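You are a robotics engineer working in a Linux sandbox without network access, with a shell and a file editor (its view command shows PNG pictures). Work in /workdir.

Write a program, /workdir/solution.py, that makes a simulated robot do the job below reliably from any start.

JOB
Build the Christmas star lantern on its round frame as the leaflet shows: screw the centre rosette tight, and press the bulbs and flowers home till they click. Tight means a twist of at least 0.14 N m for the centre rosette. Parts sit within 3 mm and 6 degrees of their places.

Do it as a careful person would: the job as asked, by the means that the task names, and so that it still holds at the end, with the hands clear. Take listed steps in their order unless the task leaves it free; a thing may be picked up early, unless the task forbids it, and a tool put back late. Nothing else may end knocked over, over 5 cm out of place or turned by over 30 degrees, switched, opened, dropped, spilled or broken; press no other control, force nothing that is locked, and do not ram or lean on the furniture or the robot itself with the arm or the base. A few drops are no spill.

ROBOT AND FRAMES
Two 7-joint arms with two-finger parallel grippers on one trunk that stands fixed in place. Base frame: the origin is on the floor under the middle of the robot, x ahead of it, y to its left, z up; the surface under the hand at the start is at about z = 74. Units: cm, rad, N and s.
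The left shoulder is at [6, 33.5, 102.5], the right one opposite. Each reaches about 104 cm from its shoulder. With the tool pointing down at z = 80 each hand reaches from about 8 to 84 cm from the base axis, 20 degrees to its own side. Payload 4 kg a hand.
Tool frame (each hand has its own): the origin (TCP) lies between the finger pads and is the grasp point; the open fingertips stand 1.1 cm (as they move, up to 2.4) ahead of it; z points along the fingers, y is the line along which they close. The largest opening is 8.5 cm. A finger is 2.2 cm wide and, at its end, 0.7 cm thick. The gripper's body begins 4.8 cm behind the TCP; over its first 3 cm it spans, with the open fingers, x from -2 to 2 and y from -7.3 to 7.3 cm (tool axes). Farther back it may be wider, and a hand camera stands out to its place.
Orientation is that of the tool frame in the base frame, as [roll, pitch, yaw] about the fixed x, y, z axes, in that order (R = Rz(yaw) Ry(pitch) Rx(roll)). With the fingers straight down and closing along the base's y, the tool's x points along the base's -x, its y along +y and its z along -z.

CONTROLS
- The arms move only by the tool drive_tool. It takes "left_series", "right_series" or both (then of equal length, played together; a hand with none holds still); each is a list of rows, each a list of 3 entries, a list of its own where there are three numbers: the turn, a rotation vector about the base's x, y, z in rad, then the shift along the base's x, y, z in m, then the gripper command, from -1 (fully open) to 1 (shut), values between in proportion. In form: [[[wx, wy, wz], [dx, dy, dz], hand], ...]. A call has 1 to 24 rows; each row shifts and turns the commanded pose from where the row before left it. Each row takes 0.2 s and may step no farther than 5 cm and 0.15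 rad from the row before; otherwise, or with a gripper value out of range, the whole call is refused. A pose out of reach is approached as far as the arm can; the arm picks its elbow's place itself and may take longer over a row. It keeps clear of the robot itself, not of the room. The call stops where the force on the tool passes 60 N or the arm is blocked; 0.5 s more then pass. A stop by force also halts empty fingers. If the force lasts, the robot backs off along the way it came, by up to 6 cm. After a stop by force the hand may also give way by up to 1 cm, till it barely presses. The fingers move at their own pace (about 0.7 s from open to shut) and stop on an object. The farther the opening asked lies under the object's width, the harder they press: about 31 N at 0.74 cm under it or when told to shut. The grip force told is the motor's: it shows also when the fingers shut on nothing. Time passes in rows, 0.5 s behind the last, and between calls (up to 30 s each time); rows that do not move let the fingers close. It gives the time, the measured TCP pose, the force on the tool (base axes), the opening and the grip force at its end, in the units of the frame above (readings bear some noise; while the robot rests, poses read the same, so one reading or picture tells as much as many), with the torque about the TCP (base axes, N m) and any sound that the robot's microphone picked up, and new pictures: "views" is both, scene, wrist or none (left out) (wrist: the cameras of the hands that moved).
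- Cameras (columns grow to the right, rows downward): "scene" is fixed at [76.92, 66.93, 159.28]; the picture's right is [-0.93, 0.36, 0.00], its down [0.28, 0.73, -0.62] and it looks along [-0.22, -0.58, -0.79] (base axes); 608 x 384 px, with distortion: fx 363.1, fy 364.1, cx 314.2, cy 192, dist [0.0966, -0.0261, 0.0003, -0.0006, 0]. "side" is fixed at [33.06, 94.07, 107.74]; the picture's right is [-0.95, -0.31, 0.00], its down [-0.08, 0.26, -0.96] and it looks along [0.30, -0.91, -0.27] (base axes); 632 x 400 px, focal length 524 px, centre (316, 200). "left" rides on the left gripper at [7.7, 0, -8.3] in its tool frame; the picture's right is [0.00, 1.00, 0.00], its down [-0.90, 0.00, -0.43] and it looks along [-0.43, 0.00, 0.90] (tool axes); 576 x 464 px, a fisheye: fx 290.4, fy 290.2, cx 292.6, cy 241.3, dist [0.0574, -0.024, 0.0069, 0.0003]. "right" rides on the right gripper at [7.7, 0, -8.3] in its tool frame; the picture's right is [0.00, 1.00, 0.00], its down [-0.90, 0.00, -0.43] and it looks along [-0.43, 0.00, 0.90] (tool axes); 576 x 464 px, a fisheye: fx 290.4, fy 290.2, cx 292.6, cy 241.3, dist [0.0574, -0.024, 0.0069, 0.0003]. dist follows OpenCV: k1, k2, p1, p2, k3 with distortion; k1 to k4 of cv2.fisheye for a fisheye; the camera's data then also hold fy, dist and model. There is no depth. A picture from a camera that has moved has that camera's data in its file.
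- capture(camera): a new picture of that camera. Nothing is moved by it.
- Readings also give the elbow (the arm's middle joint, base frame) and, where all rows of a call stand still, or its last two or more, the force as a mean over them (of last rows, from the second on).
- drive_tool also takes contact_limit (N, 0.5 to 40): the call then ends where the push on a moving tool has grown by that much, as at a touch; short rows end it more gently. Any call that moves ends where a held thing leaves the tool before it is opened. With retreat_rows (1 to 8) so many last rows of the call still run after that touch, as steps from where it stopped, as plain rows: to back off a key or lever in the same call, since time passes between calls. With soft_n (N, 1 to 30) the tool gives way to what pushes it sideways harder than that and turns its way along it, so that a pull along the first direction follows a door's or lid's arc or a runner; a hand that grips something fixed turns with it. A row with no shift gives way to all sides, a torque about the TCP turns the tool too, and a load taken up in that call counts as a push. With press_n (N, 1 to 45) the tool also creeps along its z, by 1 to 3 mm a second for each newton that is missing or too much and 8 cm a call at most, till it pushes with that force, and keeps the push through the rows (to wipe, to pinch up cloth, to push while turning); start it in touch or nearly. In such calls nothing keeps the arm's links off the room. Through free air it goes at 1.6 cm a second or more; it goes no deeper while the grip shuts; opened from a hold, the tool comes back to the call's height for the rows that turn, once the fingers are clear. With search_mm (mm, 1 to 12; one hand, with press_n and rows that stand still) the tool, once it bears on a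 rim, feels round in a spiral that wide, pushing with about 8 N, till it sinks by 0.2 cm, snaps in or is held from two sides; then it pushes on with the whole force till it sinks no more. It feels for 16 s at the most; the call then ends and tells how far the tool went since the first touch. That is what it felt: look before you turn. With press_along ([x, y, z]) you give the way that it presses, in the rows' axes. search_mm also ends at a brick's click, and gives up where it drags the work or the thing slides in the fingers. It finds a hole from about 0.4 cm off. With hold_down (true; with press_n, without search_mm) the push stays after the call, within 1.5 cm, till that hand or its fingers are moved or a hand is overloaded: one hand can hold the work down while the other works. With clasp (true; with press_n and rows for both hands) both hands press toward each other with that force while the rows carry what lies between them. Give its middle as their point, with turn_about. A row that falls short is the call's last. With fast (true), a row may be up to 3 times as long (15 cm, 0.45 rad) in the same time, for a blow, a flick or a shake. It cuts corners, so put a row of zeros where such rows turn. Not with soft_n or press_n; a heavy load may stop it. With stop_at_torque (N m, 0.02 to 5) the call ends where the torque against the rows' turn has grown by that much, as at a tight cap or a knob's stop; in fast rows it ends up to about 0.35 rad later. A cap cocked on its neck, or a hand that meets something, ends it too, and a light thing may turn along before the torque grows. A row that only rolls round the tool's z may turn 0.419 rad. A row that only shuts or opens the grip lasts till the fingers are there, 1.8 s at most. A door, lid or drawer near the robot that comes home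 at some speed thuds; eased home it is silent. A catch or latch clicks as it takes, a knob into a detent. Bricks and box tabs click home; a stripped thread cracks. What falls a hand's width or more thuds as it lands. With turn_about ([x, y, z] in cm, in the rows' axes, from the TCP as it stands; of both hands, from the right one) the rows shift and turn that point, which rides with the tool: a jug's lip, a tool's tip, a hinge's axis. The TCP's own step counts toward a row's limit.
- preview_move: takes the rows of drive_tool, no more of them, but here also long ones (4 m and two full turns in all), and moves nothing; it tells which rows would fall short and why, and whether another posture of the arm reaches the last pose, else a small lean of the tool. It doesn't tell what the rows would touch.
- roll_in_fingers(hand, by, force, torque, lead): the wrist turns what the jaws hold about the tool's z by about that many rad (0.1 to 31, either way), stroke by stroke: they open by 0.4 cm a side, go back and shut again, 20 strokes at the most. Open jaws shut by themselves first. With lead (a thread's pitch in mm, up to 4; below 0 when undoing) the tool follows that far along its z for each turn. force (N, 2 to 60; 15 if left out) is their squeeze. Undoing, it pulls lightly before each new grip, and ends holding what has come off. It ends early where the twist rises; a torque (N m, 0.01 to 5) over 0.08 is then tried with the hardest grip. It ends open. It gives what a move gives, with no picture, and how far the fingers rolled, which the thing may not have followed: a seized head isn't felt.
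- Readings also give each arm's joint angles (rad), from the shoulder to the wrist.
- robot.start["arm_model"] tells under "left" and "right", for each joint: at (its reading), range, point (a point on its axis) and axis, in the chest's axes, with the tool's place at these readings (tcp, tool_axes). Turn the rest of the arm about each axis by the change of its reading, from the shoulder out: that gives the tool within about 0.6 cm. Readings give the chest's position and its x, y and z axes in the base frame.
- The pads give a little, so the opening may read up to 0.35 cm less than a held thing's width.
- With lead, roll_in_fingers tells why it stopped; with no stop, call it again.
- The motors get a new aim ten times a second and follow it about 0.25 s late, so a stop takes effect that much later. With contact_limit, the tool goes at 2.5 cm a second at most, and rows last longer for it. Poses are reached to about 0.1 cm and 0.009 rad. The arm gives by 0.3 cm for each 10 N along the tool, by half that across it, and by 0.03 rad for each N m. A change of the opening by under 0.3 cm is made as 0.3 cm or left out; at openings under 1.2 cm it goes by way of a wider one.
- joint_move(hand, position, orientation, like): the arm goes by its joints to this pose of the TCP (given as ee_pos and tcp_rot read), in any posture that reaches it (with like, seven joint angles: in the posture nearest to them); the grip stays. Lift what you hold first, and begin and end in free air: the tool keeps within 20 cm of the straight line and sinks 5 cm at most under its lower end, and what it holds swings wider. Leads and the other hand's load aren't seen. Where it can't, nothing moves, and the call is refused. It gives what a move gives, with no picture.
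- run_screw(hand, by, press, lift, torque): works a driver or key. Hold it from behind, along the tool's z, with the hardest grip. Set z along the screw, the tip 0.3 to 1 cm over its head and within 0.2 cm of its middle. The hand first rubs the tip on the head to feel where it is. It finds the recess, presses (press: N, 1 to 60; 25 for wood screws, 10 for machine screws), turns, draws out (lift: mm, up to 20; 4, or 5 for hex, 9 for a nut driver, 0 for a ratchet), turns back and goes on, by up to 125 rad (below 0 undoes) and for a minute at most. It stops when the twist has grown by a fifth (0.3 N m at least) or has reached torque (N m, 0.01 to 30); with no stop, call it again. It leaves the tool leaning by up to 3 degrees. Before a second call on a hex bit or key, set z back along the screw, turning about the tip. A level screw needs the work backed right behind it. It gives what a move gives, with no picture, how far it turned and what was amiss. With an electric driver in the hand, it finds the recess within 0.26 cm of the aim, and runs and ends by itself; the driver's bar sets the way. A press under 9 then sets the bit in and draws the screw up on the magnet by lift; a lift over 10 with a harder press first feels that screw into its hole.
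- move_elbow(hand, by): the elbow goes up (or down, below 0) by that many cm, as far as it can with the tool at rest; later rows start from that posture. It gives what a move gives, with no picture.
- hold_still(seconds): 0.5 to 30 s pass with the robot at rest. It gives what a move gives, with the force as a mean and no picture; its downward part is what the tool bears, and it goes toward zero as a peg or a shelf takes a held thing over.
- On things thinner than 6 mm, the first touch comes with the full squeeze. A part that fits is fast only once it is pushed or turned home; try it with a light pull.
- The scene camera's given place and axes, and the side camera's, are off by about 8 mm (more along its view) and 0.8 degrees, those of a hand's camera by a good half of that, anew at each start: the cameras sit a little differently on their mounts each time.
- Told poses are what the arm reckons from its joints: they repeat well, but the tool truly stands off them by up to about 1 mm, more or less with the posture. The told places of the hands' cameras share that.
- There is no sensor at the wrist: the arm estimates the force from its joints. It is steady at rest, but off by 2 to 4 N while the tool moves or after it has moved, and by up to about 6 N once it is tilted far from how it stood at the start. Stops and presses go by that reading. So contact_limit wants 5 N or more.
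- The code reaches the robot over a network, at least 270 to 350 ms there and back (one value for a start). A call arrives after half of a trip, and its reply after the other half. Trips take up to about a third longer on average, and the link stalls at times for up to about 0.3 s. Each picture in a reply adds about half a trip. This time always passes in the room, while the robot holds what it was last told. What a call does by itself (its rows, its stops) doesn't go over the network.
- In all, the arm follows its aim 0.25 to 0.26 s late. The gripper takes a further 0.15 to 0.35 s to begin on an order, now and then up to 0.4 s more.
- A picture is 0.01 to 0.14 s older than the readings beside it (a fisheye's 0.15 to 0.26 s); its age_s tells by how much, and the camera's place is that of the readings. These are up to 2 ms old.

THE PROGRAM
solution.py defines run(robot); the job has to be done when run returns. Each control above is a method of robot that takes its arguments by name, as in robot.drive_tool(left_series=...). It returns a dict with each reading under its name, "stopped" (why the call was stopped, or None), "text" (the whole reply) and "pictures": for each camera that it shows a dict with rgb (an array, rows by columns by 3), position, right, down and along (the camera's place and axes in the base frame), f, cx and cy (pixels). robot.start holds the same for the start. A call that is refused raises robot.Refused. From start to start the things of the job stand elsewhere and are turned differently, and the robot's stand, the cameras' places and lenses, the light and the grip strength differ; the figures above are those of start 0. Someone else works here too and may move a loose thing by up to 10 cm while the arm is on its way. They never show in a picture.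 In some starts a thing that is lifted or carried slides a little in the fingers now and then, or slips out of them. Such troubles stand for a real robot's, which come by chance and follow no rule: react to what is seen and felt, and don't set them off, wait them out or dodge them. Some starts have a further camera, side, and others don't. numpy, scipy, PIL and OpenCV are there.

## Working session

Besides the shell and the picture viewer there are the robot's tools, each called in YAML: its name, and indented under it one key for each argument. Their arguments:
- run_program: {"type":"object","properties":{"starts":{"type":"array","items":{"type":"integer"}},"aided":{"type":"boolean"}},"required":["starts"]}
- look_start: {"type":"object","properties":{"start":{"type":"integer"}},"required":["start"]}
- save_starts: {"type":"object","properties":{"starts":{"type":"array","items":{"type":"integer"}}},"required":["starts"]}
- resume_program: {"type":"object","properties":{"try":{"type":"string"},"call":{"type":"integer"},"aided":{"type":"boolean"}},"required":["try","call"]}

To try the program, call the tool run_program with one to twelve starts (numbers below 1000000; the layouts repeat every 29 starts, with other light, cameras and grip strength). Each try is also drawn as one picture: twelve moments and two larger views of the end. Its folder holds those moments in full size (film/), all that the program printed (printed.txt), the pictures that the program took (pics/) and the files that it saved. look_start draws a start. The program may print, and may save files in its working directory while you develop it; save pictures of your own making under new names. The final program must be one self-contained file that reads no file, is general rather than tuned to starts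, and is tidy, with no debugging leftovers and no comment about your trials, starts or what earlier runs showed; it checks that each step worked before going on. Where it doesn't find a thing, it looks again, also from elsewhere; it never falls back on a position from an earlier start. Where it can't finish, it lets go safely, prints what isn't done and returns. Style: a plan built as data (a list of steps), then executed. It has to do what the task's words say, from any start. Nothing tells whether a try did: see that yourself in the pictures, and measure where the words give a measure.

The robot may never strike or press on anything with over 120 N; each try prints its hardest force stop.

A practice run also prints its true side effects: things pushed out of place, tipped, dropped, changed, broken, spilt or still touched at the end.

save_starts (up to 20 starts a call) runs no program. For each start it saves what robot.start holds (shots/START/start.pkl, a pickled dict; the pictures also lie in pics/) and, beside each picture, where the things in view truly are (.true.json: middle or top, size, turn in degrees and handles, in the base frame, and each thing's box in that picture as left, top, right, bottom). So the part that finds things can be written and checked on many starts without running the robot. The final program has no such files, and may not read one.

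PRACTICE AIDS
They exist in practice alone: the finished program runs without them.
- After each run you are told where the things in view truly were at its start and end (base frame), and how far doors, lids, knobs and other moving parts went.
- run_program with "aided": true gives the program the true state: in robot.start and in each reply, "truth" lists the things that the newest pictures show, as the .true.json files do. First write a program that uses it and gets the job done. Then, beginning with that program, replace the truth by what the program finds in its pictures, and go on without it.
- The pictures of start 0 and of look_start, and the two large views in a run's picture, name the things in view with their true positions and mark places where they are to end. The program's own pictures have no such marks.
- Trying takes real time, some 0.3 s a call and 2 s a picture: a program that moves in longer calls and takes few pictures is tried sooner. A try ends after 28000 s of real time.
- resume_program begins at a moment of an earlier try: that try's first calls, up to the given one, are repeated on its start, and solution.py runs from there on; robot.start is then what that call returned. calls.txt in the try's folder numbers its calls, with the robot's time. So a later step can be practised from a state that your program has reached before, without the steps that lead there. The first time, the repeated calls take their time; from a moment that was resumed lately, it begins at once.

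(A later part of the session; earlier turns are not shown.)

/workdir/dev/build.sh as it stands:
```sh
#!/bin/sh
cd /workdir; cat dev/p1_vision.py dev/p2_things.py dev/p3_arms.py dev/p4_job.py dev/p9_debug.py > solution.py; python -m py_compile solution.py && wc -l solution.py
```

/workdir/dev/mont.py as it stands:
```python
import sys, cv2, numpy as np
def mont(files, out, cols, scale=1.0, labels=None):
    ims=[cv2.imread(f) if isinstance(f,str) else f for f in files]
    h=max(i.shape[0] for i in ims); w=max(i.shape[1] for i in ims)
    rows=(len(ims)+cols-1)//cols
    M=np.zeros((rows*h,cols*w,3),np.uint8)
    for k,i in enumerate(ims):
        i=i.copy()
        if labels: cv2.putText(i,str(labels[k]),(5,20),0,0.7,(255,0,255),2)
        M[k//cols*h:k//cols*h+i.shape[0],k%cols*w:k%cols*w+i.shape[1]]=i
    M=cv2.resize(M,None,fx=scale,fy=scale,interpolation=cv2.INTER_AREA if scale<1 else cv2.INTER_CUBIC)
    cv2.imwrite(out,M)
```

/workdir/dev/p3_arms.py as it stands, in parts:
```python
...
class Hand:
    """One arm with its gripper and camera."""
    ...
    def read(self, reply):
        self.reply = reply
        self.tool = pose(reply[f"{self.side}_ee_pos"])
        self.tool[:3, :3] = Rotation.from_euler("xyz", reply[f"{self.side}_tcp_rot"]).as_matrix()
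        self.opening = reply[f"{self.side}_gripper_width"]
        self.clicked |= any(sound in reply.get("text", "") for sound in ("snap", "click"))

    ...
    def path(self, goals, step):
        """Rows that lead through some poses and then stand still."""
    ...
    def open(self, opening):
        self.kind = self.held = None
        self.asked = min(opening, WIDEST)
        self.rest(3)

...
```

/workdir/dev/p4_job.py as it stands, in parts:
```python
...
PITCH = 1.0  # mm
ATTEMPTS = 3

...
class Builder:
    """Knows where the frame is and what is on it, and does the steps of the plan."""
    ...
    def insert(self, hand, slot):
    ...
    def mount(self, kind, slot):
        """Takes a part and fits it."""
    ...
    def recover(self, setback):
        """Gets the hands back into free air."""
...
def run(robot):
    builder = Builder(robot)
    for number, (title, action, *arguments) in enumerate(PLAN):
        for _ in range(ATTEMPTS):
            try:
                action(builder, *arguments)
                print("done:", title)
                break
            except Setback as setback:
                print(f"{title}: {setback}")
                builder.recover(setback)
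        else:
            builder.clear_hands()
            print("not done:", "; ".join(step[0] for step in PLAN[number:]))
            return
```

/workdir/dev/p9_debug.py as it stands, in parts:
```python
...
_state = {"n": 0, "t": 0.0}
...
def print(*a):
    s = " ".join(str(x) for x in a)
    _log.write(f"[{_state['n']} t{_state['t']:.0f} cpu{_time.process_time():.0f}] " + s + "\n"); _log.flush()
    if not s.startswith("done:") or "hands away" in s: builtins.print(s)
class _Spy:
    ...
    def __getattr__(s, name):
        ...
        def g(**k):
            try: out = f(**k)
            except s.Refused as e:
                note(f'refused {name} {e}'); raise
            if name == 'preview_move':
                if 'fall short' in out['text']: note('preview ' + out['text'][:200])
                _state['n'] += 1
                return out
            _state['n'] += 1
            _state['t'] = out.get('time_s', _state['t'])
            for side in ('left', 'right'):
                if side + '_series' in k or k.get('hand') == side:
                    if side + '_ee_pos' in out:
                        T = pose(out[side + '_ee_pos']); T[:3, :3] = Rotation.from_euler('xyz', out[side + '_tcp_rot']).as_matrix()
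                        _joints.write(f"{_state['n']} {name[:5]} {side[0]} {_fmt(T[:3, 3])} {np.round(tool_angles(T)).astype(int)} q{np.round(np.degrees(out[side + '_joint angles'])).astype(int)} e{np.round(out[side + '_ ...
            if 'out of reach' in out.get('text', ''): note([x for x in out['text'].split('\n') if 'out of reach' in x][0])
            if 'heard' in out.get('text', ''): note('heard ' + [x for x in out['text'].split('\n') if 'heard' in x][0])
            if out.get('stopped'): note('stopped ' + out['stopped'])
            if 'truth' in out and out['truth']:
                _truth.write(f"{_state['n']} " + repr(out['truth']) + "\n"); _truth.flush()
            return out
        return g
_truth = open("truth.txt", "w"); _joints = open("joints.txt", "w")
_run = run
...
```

```bash
cd /workdir; grep -h 'twist' runs/021_start*/log.txt | grep -v 'roll\|\] stopped' | cut -c1-260; ls runs/021_start4/pics | grep png | tail -28 | tr '\n' ' '; python - <<'EOF'
import sys,glob,cv2; sys.path.insert(0,'dev')
from mont import mont
fs=sorted(glob.glob('runs/021_start4/pics/*right.png'))[-25:]
ims=[cv2.imread(f)[190:400,180:400] for f in fs if 1]
sel=[1,2,3,4, 6,7,8,9, 11,12,13,14]
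mont([ims[k] for k in sel],'dev/m1.png',4,2.0)
EOF
```

```text
321_right.png 323_right.png 331_right.png 334_right.png 337_right.png 345_right.png 347_right.png 354_right.png 357_right.png 360_right.png 368_right.png 370_right.png 377_right.png 380_right.png 383_right.png 391_right.png 393_right.png 400_right.png 403_right.png 406_right.png 414_right.png 416_right.png 423_right.png 426_right.png 429_right.png 436_right.png 439_right.png 446_right.png 
```

View /workdir/dev/m1.png

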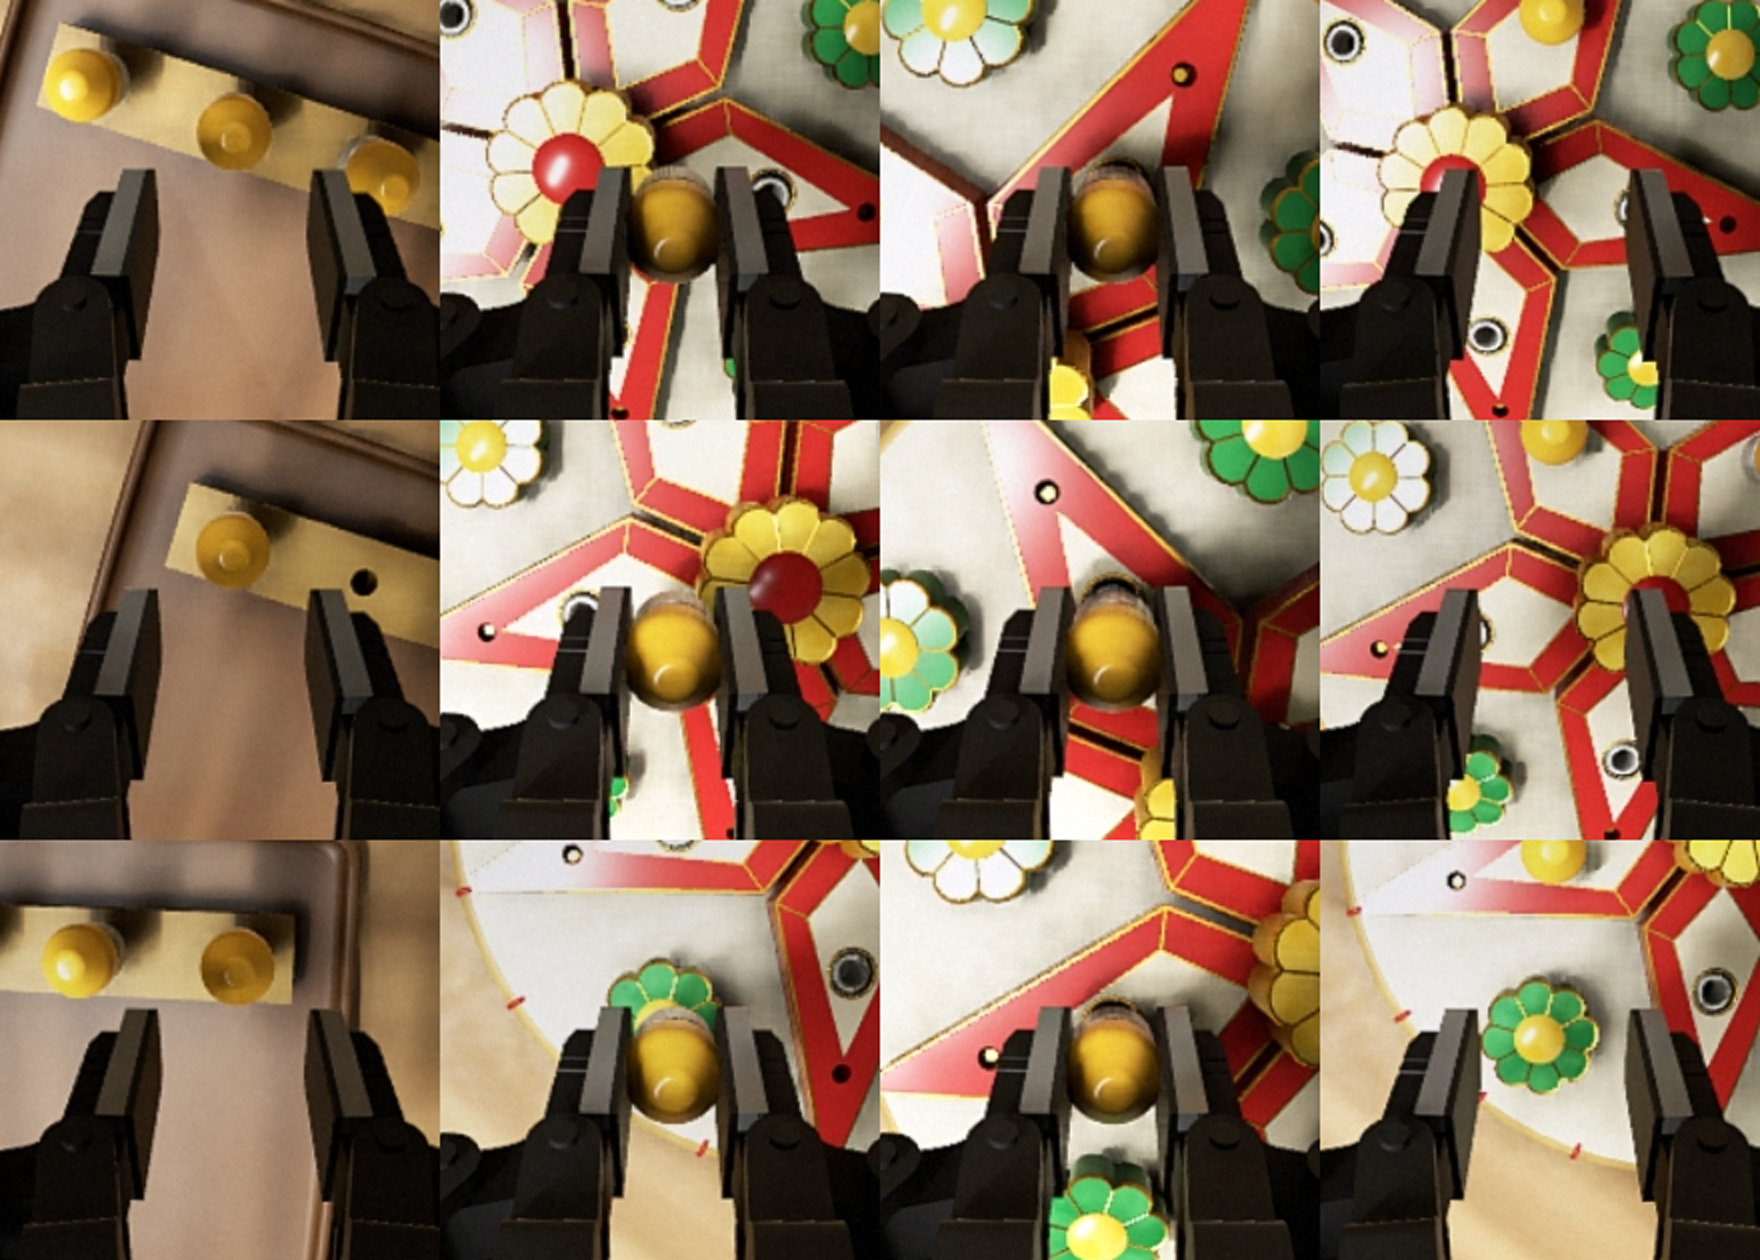

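View /workdir/runs/021_start4/film.png

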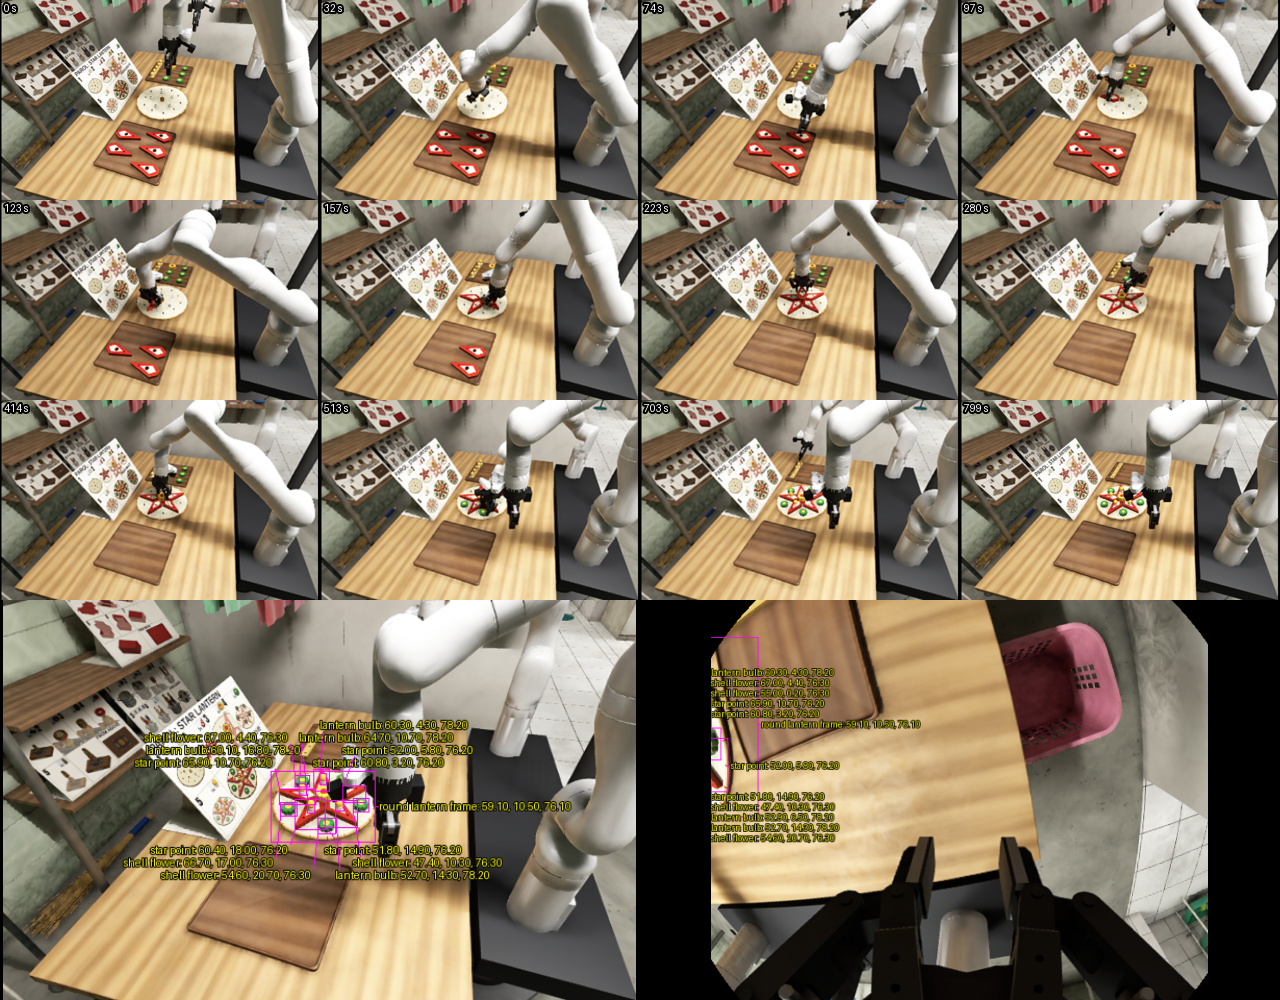

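```bash
cd /workdir; grep -h -A7 'fingers rolled: 5' runs/021_start*/log.txt | cut -c1-240; df -h /workdir | tail -1; du -sh runs/021_start4; cat >> dev/p9_debug.py <<'EOF'
import pickle as _pickle
_meta = []
_look, _init = Hand.look, Builder.__init__
def _init2(self, robot):
    _state['b'] = self
    _init(self, robot)
def _look2(self):
    v = _look(self); b = _state['b']
    _meta.append(dict(n=_state['n'], side=self.side, mount=self.mount.copy(), tool=self.tool, opening=self.opening, kind=self.kind and self.kind.name, held=self.held,
                      frame=b.frame, table=b.table, fitted=[(k.name, s) for k, s in b.fitted], truth=_state.get('truth')))
    _pickle.dump(_meta, open('meta.pkl', 'wb'))
    return v
Hand.look, Builder.__init__ = _look2, _init2
EOF
python - <<'EOF'
p='/workdir/dev/p9_debug.py'; s=open(p).read()
s=s.replace("""                _truth.write(f"{_state['n']} " + repr(out['truth']) + "\\n"); _truth.flush()
""","""                _state['truth'] = out['truth']
""").replace('_truth = open("truth.txt", "w"); ','')
open(p,'w').write(s)
p='/workdir/dev/p4_job.py'; s=open(p).read()
s=s.replace("ATTEMPTS = 3","ATTEMPTS = 4")
s=s.replace("""            except Setback as setback:
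                print(f"{title}: {setback}")
                builder.recover(setback)
""","""            except Setback as setback:
                print(f"{title}: {setback}")
                builder.recover(setback)
                if "no loose" in str(setback):
                    return
""")
open(p,'w').write(s)
EOF
dev/build.sh
```

```text
  [162] roll [58.06 10.45 79.84] y-124.2 l179.7 hand=F[-1.2, -0.09, 0.49] w6.56 [-124.2    0.2   -0.2] fingers rolled: 5.637 | strokes: 4 | stopped: the twist at the wrist rose to the torque asked for
  [165] stopped stopped in row 6 (left hand): the torque grew by the amount asked; the commanded pose is now the measured one 
  [165] twist [58.07 10.45 79.85] y-131.3 l179.6 hand=F[-0.6, -0.9, 2.2] w5.28 [-131.3    0.2   -0.3] stopped in row 6 (left hand): the torque grew by the amount asked; the commanded pose is now the measured one M=[ 0.03 -0.21 -0.09]
  [166] stopped stopped in row 10 (left hand): the torque grew by the amount asked; the commanded pose is now the measured one 
  [166] twist [58.07 10.45 79.83] y-143.8 l179.6 hand=F[-0.3, 2.1, 1.6] w5.28 [-143.8    0.3   -0.3] stopped in row 10 (left hand): the torque grew by the amount asked; the commanded pose is now the measured one M=[-0.4  -0.04  0.04]
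  [172] follow [57.96 10.53 75.51] y1.3 l0.0 support=0.93 seen=0.96 moved=[-0.01  0.03  0.03  0.    0.   -0.01]
  [172] sits [57.99 10.5  77.22] y-0.7 l1.4 support=0.76 seen=1. shares=[1.   0.59] off=[ 0.03 -0.03  0.13 -0.74 -1.2  -2.01]
[172 t438 cpu8] done: screw the rosette tight
--
  [162] roll [62.81 10.49 79.61] y-121.2 l179.1 hand=F[0.24, 2.04, 0.3] w6.53 [-121.2    0.2   -0.9] fingers rolled: 5.603 | strokes: 4 | stopped: the twist at the wrist rose to the torque asked for
  [165] stopped stopped in row 16 (left hand): the torque grew by the amount asked; the commanded pose is now the measured one 
  [165] twist [62.81 10.46 79.52] y-141.1 l179.4 hand=F[0.6, 2.7, 0.9] w5.21 [-141.1    0.2   -0.6] stopped in row 16 (left hand): the torque grew by the amount asked; the commanded pose is now the measured one M=[-0.37  0.02 -0.42]
  [166] stopped stopped in row 3 (left hand): the torque grew by the amount asked; the commanded pose is now the measured one 
  [166] twist [62.82 10.47 79.5 ] y-142.3 l179.5 hand=F[1.0, 3.0, 1.3] w5.23 [-1.423e+02  1.000e-01 -5.000e-01] stopped in row 3 (left hand): the torque grew by the amount asked; the commanded pose is now the measured one M=[-0.32  0.17 -0.
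  [172] follow [62.7  10.49 75.53] y-4.5 l0.0 support=0.9 seen=1. moved=[ 0.03  0.02  0.03 -0.    0.   -0.04]
  [172] sits [62.72 10.46 77.27] y-6.0 l1.3 support=0.8 seen=1. shares=[0.97 0.69] off=[ 0.02 -0.03  0.17 -0.85 -1.03 -1.52]
[172 t427 cpu8] done: screw the rosette tight
/dev/vda        252G  1.9G   80G   3% /
44M	runs/021_start4
1129 solution.py
```

run_program:
  starts: [6,7,8,9,10,11]
  aided: true

```text
start 6: the program ran to its end; ended at 845 s after 440 calls; force stops 0; side effects: none; picture: runs/022_start6/film.png
truly, at the start (base frame, cm): round lantern frame middle [59.8, 0.1, 76.1], turned -88.0 degrees; star point middle [53.8, 40.6, 75.4], turned -90.0 degrees; star point middle [54.3, 32.2, 75.4], turned -87.0 degrees; star point middle [54.8, 23.8, 75.4], turned -84.0 degrees; star point middle [67.7, 37.4, 75.4], turned 90.0 degrees; star point middle [68.2, 28.7, 75.4], turned 93.0 degrees; lantern bulb middle [69.9, -23.3, 77.0], turned -96.0 degrees; shell flower middle [50.9, -22.2, 75.5], turned -96.0 degrees; lantern bulb middle [69.4, -27.8, 77.0], turned -96.0 degrees; shell flower middle [50.0, -30.1, 75.5], turned -96.0 degrees; lantern bulb middle [68.8, -32.3, 77.0], turned -96.0 degrees; shell flower middle [49.1, -38.1, 75.5], turned -96.0 degrees; lantern bulb middle [68.3, -36.7, 77.0], turned -96.0 degrees; shell flower middle [60.3, -23.2, 75.5], turned -96.0 degrees; lantern bulb middle [67.8, -41.2, 77.0], turned -96.0 degrees; shell flower middle [59.4, -31.2, 75.5], turned -96.0 degrees
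truly, at the end (base frame, cm): round lantern frame middle [58.8, -0.7, 76.1], turned -92.0 degrees; star point middle [51.4, -4.9, 76.2], turned 123.0 degrees; star point middle [65.6, -1.0, 76.2], turned -93.0 degrees; star point middle [59.9, -8.1, 76.2], turned -165.0 degrees; star point middle [60.6, 6.6, 76.2], turned -20.0 degrees; star point middle [51.9, 4.2, 76.2], turned 52.0 degrees; lantern bulb middle [52.4, -4.3, 78.2], turned -77.0 degrees; shell flower middle [47.1, -0.2, 76.3], turned -64.0 degrees; lantern bulb middle [52.7, 3.4, 78.2], turned -60.0 degrees; shell flower middle [54.1, -10.8, 76.3], turned -47.0 degrees; lantern bulb middle [64.5, -1.0, 78.2], turned -71.0 degrees; shell flower middle [66.3, -7.4, 76.3], turned -106.0 degrees; lantern bulb middle [60.2, 5.5, 78.2], turned -58.0 degrees; shell flower middle [66.9, 5.3, 76.3], turned -73.0 degrees; lantern bulb middle [59.7, -7.0, 78.3], turned -71.0 degrees; shell flower middle [55.0, 9.7, 76.3], turned -52.0 degrees
press flower 3 home: the fingers missed the flower
press bulb 5 home: the bulb did not click
press bulb 5 home: the bulb did not click
done: take the hands away

start 7: the program ran to its end; ended at 752 s after 405 calls; force stops 0; side effects: none; picture: runs/022_start7/film.png
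truly, at the start (base frame, cm): round lantern frame middle [64.3, 4.4, 76.1], turned -89.0 degrees; star point middle [58.9, 45.3, 75.4], turned -93.0 degrees; star point middle [58.9, 36.8, 75.4], turned -90.0 degrees; star point middle [58.8, 28.4, 75.4], turned -87.0 degrees; star point middle [72.6, 41.1, 75.4], turned 87.0 degrees; star point middle [72.5, 32.5, 75.4], turned 90.0 degrees; lantern bulb middle [77.0, -17.1, 77.0], turned -92.0 degrees; shell flower middle [58.0, -17.5, 75.5], turned -92.0 degrees; lantern bulb middle [76.8, -21.6, 77.0], turned -92.0 degrees; shell flower middle [57.7, -25.4, 75.5], turned -92.0 degrees; lantern bulb middle [76.7, -26.1, 77.0], turned -92.0 degrees; shell flower middle [57.4, -33.4, 75.5], turned -92.0 degrees; lantern bulb middle [76.5, -30.6, 77.0], turned -92.0 degrees; shell flower middle [67.4, -17.8, 75.5], turned -92.0 degrees; lantern bulb middle [76.4, -35.0, 77.0], turned -92.0 degrees; shell flower middle [67.2, -25.8, 75.5], turned -92.0 degrees
truly, at the end (base frame, cm): round lantern frame middle [64.3, 4.4, 76.1], turned -89.0 degrees; star point middle [65.9, -2.9, 76.2], turned -161.0 degrees; star point middle [57.1, -0.3, 76.2], turned 127.0 degrees; star point middle [71.1, 4.5, 76.2], turned -89.0 degrees; star point middle [65.6, 11.8, 76.2], turned -17.0 degrees; star point middle [57.0, 8.8, 76.2], turned 55.0 degrees; lantern bulb middle [65.3, 10.7, 78.2], turned -64.0 degrees; shell flower middle [52.5, 4.2, 76.3], turned -66.0 degrees; lantern bulb middle [58.1, 0.4, 78.2], turned -69.0 degrees; shell flower middle [60.2, -5.9, 76.3], turned -82.0 degrees; lantern bulb middle [65.5, -1.9, 78.2], turned -58.0 degrees; shell flower middle [72.2, -1.8, 76.3], turned -57.0 degrees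; lantern bulb middle [57.9, 8.2, 78.2], turned -52.0 degrees; shell flower middle [72.0, 10.9, 76.3], turned -75.0 degrees; lantern bulb middle [69.9, 4.5, 78.2], turned -61.0 degrees; shell flower middle [59.8, 14.6, 76.3], turned -48.0 degrees
lay star point 1: the star point is no longer where it was seen
done: take the hands away

start 8: the program ran to its end; ended at 786 s after 404 calls; force stops 0; side effects: none; picture: runs/022_start8/film.png
truly, at the start (base frame, cm): round lantern frame middle [65.5, 10.5, 76.1], turned -90.0 degrees; star point middle [58.1, 50.6, 75.4], turned -90.0 degrees; star point middle [58.5, 42.2, 75.4], turned -87.0 degrees; star point middle [58.8, 33.7, 75.4], turned -84.0 degrees; star point middle [72.0, 47.1, 75.4], turned 90.0 degrees; star point middle [72.3, 38.5, 75.4], turned 93.0 degrees; lantern bulb middle [75.4, -10.3, 77.0], turned -90.0 degrees; shell flower middle [56.4, -11.1, 75.5], turned -90.0 degrees; lantern bulb middle [75.4, -14.8, 77.0], turned -90.0 degrees; shell flower middle [56.3, -19.1, 75.5], turned -90.0 degrees; lantern bulb middle [75.3, -19.3, 77.0], turned -90.0 degrees; shell flower middle [56.3, -27.1, 75.5], turned -90.0 degrees; lantern bulb middle [75.3, -23.8, 77.0], turned -90.0 degrees; shell flower middle [65.9, -11.2, 75.5], turned -90.0 degrees; lantern bulb middle [75.2, -28.3, 77.0], turned -90.0 degrees; shell flower middle [65.8, -19.2, 75.5], turned -90.0 degrees
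truly, at the end (base frame, cm): round lantern frame middle [65.5, 10.5, 76.1], turned -90.0 degrees; star point middle [67.0, 3.2, 76.2], turned -162.0 degrees; star point middle [67.0, 17.9, 76.2], turned -18.0 degrees; star point middle [72.3, 10.5, 76.2], turned -90.0 degrees; star point middle [58.3, 5.9, 76.2], turned 126.0 degrees; star point middle [58.4, 15.1, 76.2], turned 54.0 degrees; lantern bulb middle [59.3, 14.4, 78.2], turned -64.0 degrees; shell flower middle [73.3, 4.2, 76.3], turned -103.0 degrees; lantern bulb middle [71.2, 10.5, 78.2], turned -73.0 degrees; shell flower middle [53.8, 10.5, 76.3], turned -63.0 degrees; lantern bulb middle [66.6, 16.8, 78.2], turned -63.0 degrees; shell flower middle [61.3, 0.2, 76.3], turned -45.0 degrees; lantern bulb middle [66.6, 4.2, 78.2], turned -72.0 degrees; shell flower middle [73.3, 16.9, 76.3], turned -76.0 degrees; lantern bulb middle [59.3, 6.6, 78.2], turned -55.0 degrees; shell flower middle [61.2, 20.8, 76.3], turned -50.0 degrees
done: take the hands away

start 9: the program ran to its end; ended at 227 s after 132 calls; force stops 0; side effects: none; picture: runs/022_start9/film.png
truly, at the start (base frame, cm): round lantern frame middle [64.1, 5.1, 76.1], turned -91.0 degrees; star point middle [57.4, 46.7, 75.4], turned -91.0 degrees; star point middle [57.6, 38.3, 75.4], turned -88.0 degrees; star point middle [57.9, 29.9, 75.4], turned -85.0 degrees; star point middle [71.2, 43.1, 75.4], turned 89.0 degrees; star point middle [71.5, 34.4, 75.4], turned 92.0 degrees; lantern bulb middle [75.9, -19.7, 77.0], turned -98.0 degrees; shell flower middle [57.0, -18.2, 75.5], turned -98.0 degrees; lantern bulb middle [75.3, -24.1, 77.0], turned -98.0 degrees; shell flower middle [55.9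, -26.1, 75.5], turned -98.0 degrees; lantern bulb middle [74.7, -28.6, 77.0], turned -98.0 degrees; shell flower middle [54.9, -34.0, 75.5], turned -98.0 degrees; lantern bulb middle [74.1, -33.1, 77.0], turned -98.0 degrees; shell flower middle [66.4, -19.4, 75.5], turned -98.0 degrees; lantern bulb middle [73.6, -37.5, 77.0], turned -98.0 degrees; shell flower middle [65.3, -27.3, 75.5], turned -98.0 degrees
truly, at the end (base frame, cm): round lantern frame middle [64.1, 5.1, 76.1], turned -91.0 degrees; star point middle [65.8, 12.5, 76.2], turned -19.0 degrees; star point middle [65.3, 38.4, 75.4], turned -89.0 degrees; star point middle [70.9, 4.9, 76.2], turned -92.0 degrees; star point middle [57.0, 9.9, 76.2], turned 52.0 degrees; star point middle [71.5, 34.4, 75.4], turned 92.0 degrees; lantern bulb middle [75.9, -19.7, 77.0], turned -98.0 degrees; shell flower middle [57.0, -18.2, 75.5], turned -98.0 degrees; lantern bulb middle [75.3, -24.1, 77.0], turned -98.0 degrees; shell flower middle [55.9, -26.1, 75.5], turned -98.0 degrees; lantern bulb middle [74.7, -28.6, 77.0], turned -98.0 degrees; shell flower middle [54.9, -34.0, 75.5], turned -98.0 degrees; lantern bulb middle [74.1, -33.1, 77.0], turned -98.0 degrees; shell flower middle [66.4, -19.4, 75.5], turned -98.0 degrees; lantern bulb middle [73.6, -37.5, 77.0], turned -98.0 degrees; shell flower middle [65.3, -27.3, 75.5], turned -98.0 degrees
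lay star point 1: the star point is no longer where it was seen
lay star point 4: something is in the fingers' way at the star point
lay star point 4: something is in the fingers' way at the star point
lay star point 4: something is in the fingers' way at the star point
lay star point 4: something is in the fingers' way at the star point
not done: lay star point 4; lay star point 5; set the rosette on its stud; screw the rosette tight; press flower 1 home; press flower 2 home; press flower 3 home; press flower 4 home; press flower 5 home; press bulb 1 home; press bulb 2 home; press bulb 3 home; press bulb 4 home; press bulb 5 home; take the hands away

start 10: the program ran to its end; ended at 568 s after 256 calls; force stops 0; side effects: parol flower4 is still touched; picture: runs/022_start10/film.png
truly, at the start (base frame, cm): round lantern frame middle [59.4, 11.7, 76.1], turned -90.0 degrees; star point middle [52.5, 49.8, 75.4], turned -92.0 degrees; star point middle [52.7, 41.4, 75.4], turned -89.0 degrees; star point middle [52.9, 32.9, 75.4], turned -86.0 degrees; star point middle [66.3, 46.0, 75.4], turned 88.0 degrees; star point middle [66.5, 37.4, 75.4], turned 91.0 degrees; lantern bulb middle [67.6, -11.4, 77.0], turned -94.0 degrees; shell flower middle [48.6, -11.1, 75.5], turned -94.0 degrees; lantern bulb middle [67.3, -15.9, 77.0], turned -94.0 degrees; shell flower middle [48.0, -19.1, 75.5], turned -94.0 degrees; lantern bulb middle [67.0, -20.4, 77.0], turned -94.0 degrees; shell flower middle [47.5, -27.0, 75.5], turned -94.0 degrees; lantern bulb middle [66.7, -24.9, 77.0], turned -94.0 degrees; shell flower middle [58.1, -11.7, 75.5], turned -94.0 degrees; lantern bulb middle [66.4, -29.4, 77.0], turned -94.0 degrees; shell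 flower middle [57.5, -19.7, 75.5], turned -94.0 degrees
truly, at the end (base frame, cm): round lantern frame middle [58.7, 10.6, 76.1], turned -84.0 degrees; star point middle [61.0, 3.4, 76.2], turned -156.0 degrees; star point middle [65.5, 11.3, 76.2], turned -84.0 degrees; star point middle [59.4, 18.0, 76.2], turned -12.0 degrees; star point middle [52.0, 5.2, 76.2], turned 132.0 degrees; star point middle [51.1, 14.3, 76.2], turned 60.0 degrees; lantern bulb middle [67.6, -11.4, 77.0], turned -94.0 degrees; shell flower middle [48.6, -11.1, 75.5], turned -94.0 degrees; lantern bulb middle [67.3, -15.9, 77.0], turned -94.0 degrees; shell flower middle [48.0, -19.1, 75.5], turned -94.0 degrees; lantern bulb middle [67.0, -20.4, 77.0], turned -94.0 degrees; shell flower middle [47.5, -27.0, 75.5], turned -94.0 degrees; lantern bulb middle [66.7, -24.9, 77.0], turned -94.0 degrees; shell flower middle [65.8, 17.7, 76.3], turned -65.0 degrees; lantern bulb middle [66.4, -29.4, 77.0], turned -94.0 degrees; shell flower middle [38.1, -42.0, 96.8], turned -104.0 degrees
press flower 2 home: the flower did not click
press flower 2 home: the flower did not click
press flower 2 home: the flower did not click
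press flower 2 home: the flower did not click
not done: press flower 2 home; press flower 3 home; press flower 4 home; press flower 5 home; press bulb 1 home; press bulb 2 home; press bulb 3 home; press bulb 4 home; press bulb 5 home; take the hands away

start 11: the program ran to its end; ended at 800 s after 405 calls; force stops 0; side effects: none; picture: runs/022_start11/film.png
truly, at the start (base frame, cm): round lantern frame middle [58.5, 10.4, 76.1], turned -87.0 degrees; star point middle [52.9, 49.9, 75.4], turned -91.0 degrees; star point middle [53.1, 41.4, 75.4], turned -88.0 degrees; star point middle [53.3, 33.0, 75.4], turned -85.0 degrees; star point middle [66.7, 46.2, 75.4], turned 89.0 degrees; star point middle [66.9, 37.5, 75.4], turned 92.0 degrees; lantern bulb middle [69.7, -15.7, 77.0], turned -101.0 degrees; shell flower middle [50.8, -13.1, 75.5], turned -101.0 degrees; lantern bulb middle [68.8, -20.2, 77.0], turned -101.0 degrees; shell flower middle [49.3, -21.0, 75.5], turned -101.0 degrees; lantern bulb middle [68.0, -24.6, 77.0], turned -101.0 degrees; shell flower middle [47.8, -28.8, 75.5], turned -101.0 degrees; lantern bulb middle [67.1, -29.0, 77.0], turned -101.0 degrees; shell flower middle [60.2, -14.9, 75.5], turned -101.0 degrees; lantern bulb middle [66.3, -33.4, 77.0], turned -101.0 degrees; shell flower middle [58.6, -22.8, 75.5], turned -101.0 degrees
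truly, at the end (base frame, cm): round lantern frame middle [58.3, 10.2, 76.1], turned -86.0 degrees; star point middle [60.3, 3.0, 76.2], turned -158.0 degrees; star point middle [51.5, 5.2, 76.2], turned 129.0 degrees; star point middle [65.1, 10.7, 76.2], turned -86.0 degrees; star point middle [50.9, 14.3, 76.2], turned 58.0 degrees; star point middle [59.4, 17.6, 76.2], turned -14.0 degrees; lantern bulb middle [59.1, 16.5, 78.2], turned -81.0 degrees; shell flower middle [46.7, 9.4, 76.3], turned -109.0 degrees; lantern bulb middle [51.9, 13.7, 78.2], turned -81.0 degrees; shell flower middle [54.8, -0.3, 76.3], turned -128.0 degrees; lantern bulb middle [59.9, 4.0, 78.2], turned -81.0 degrees; shell flower middle [66.6, 4.4, 76.3], turned -57.0 degrees; lantern bulb middle [52.4, 5.9, 78.2], turned -62.0 degrees; shell flower middle [65.7, 17.0, 76.3], turned -69.0 degrees; lantern bulb middle [64.0, 10.6, 78.2], turned -67.0 degrees; shell flower middle [53.4, 20.2, 76.3], turned -46.0 degrees
done: take the hands away
```

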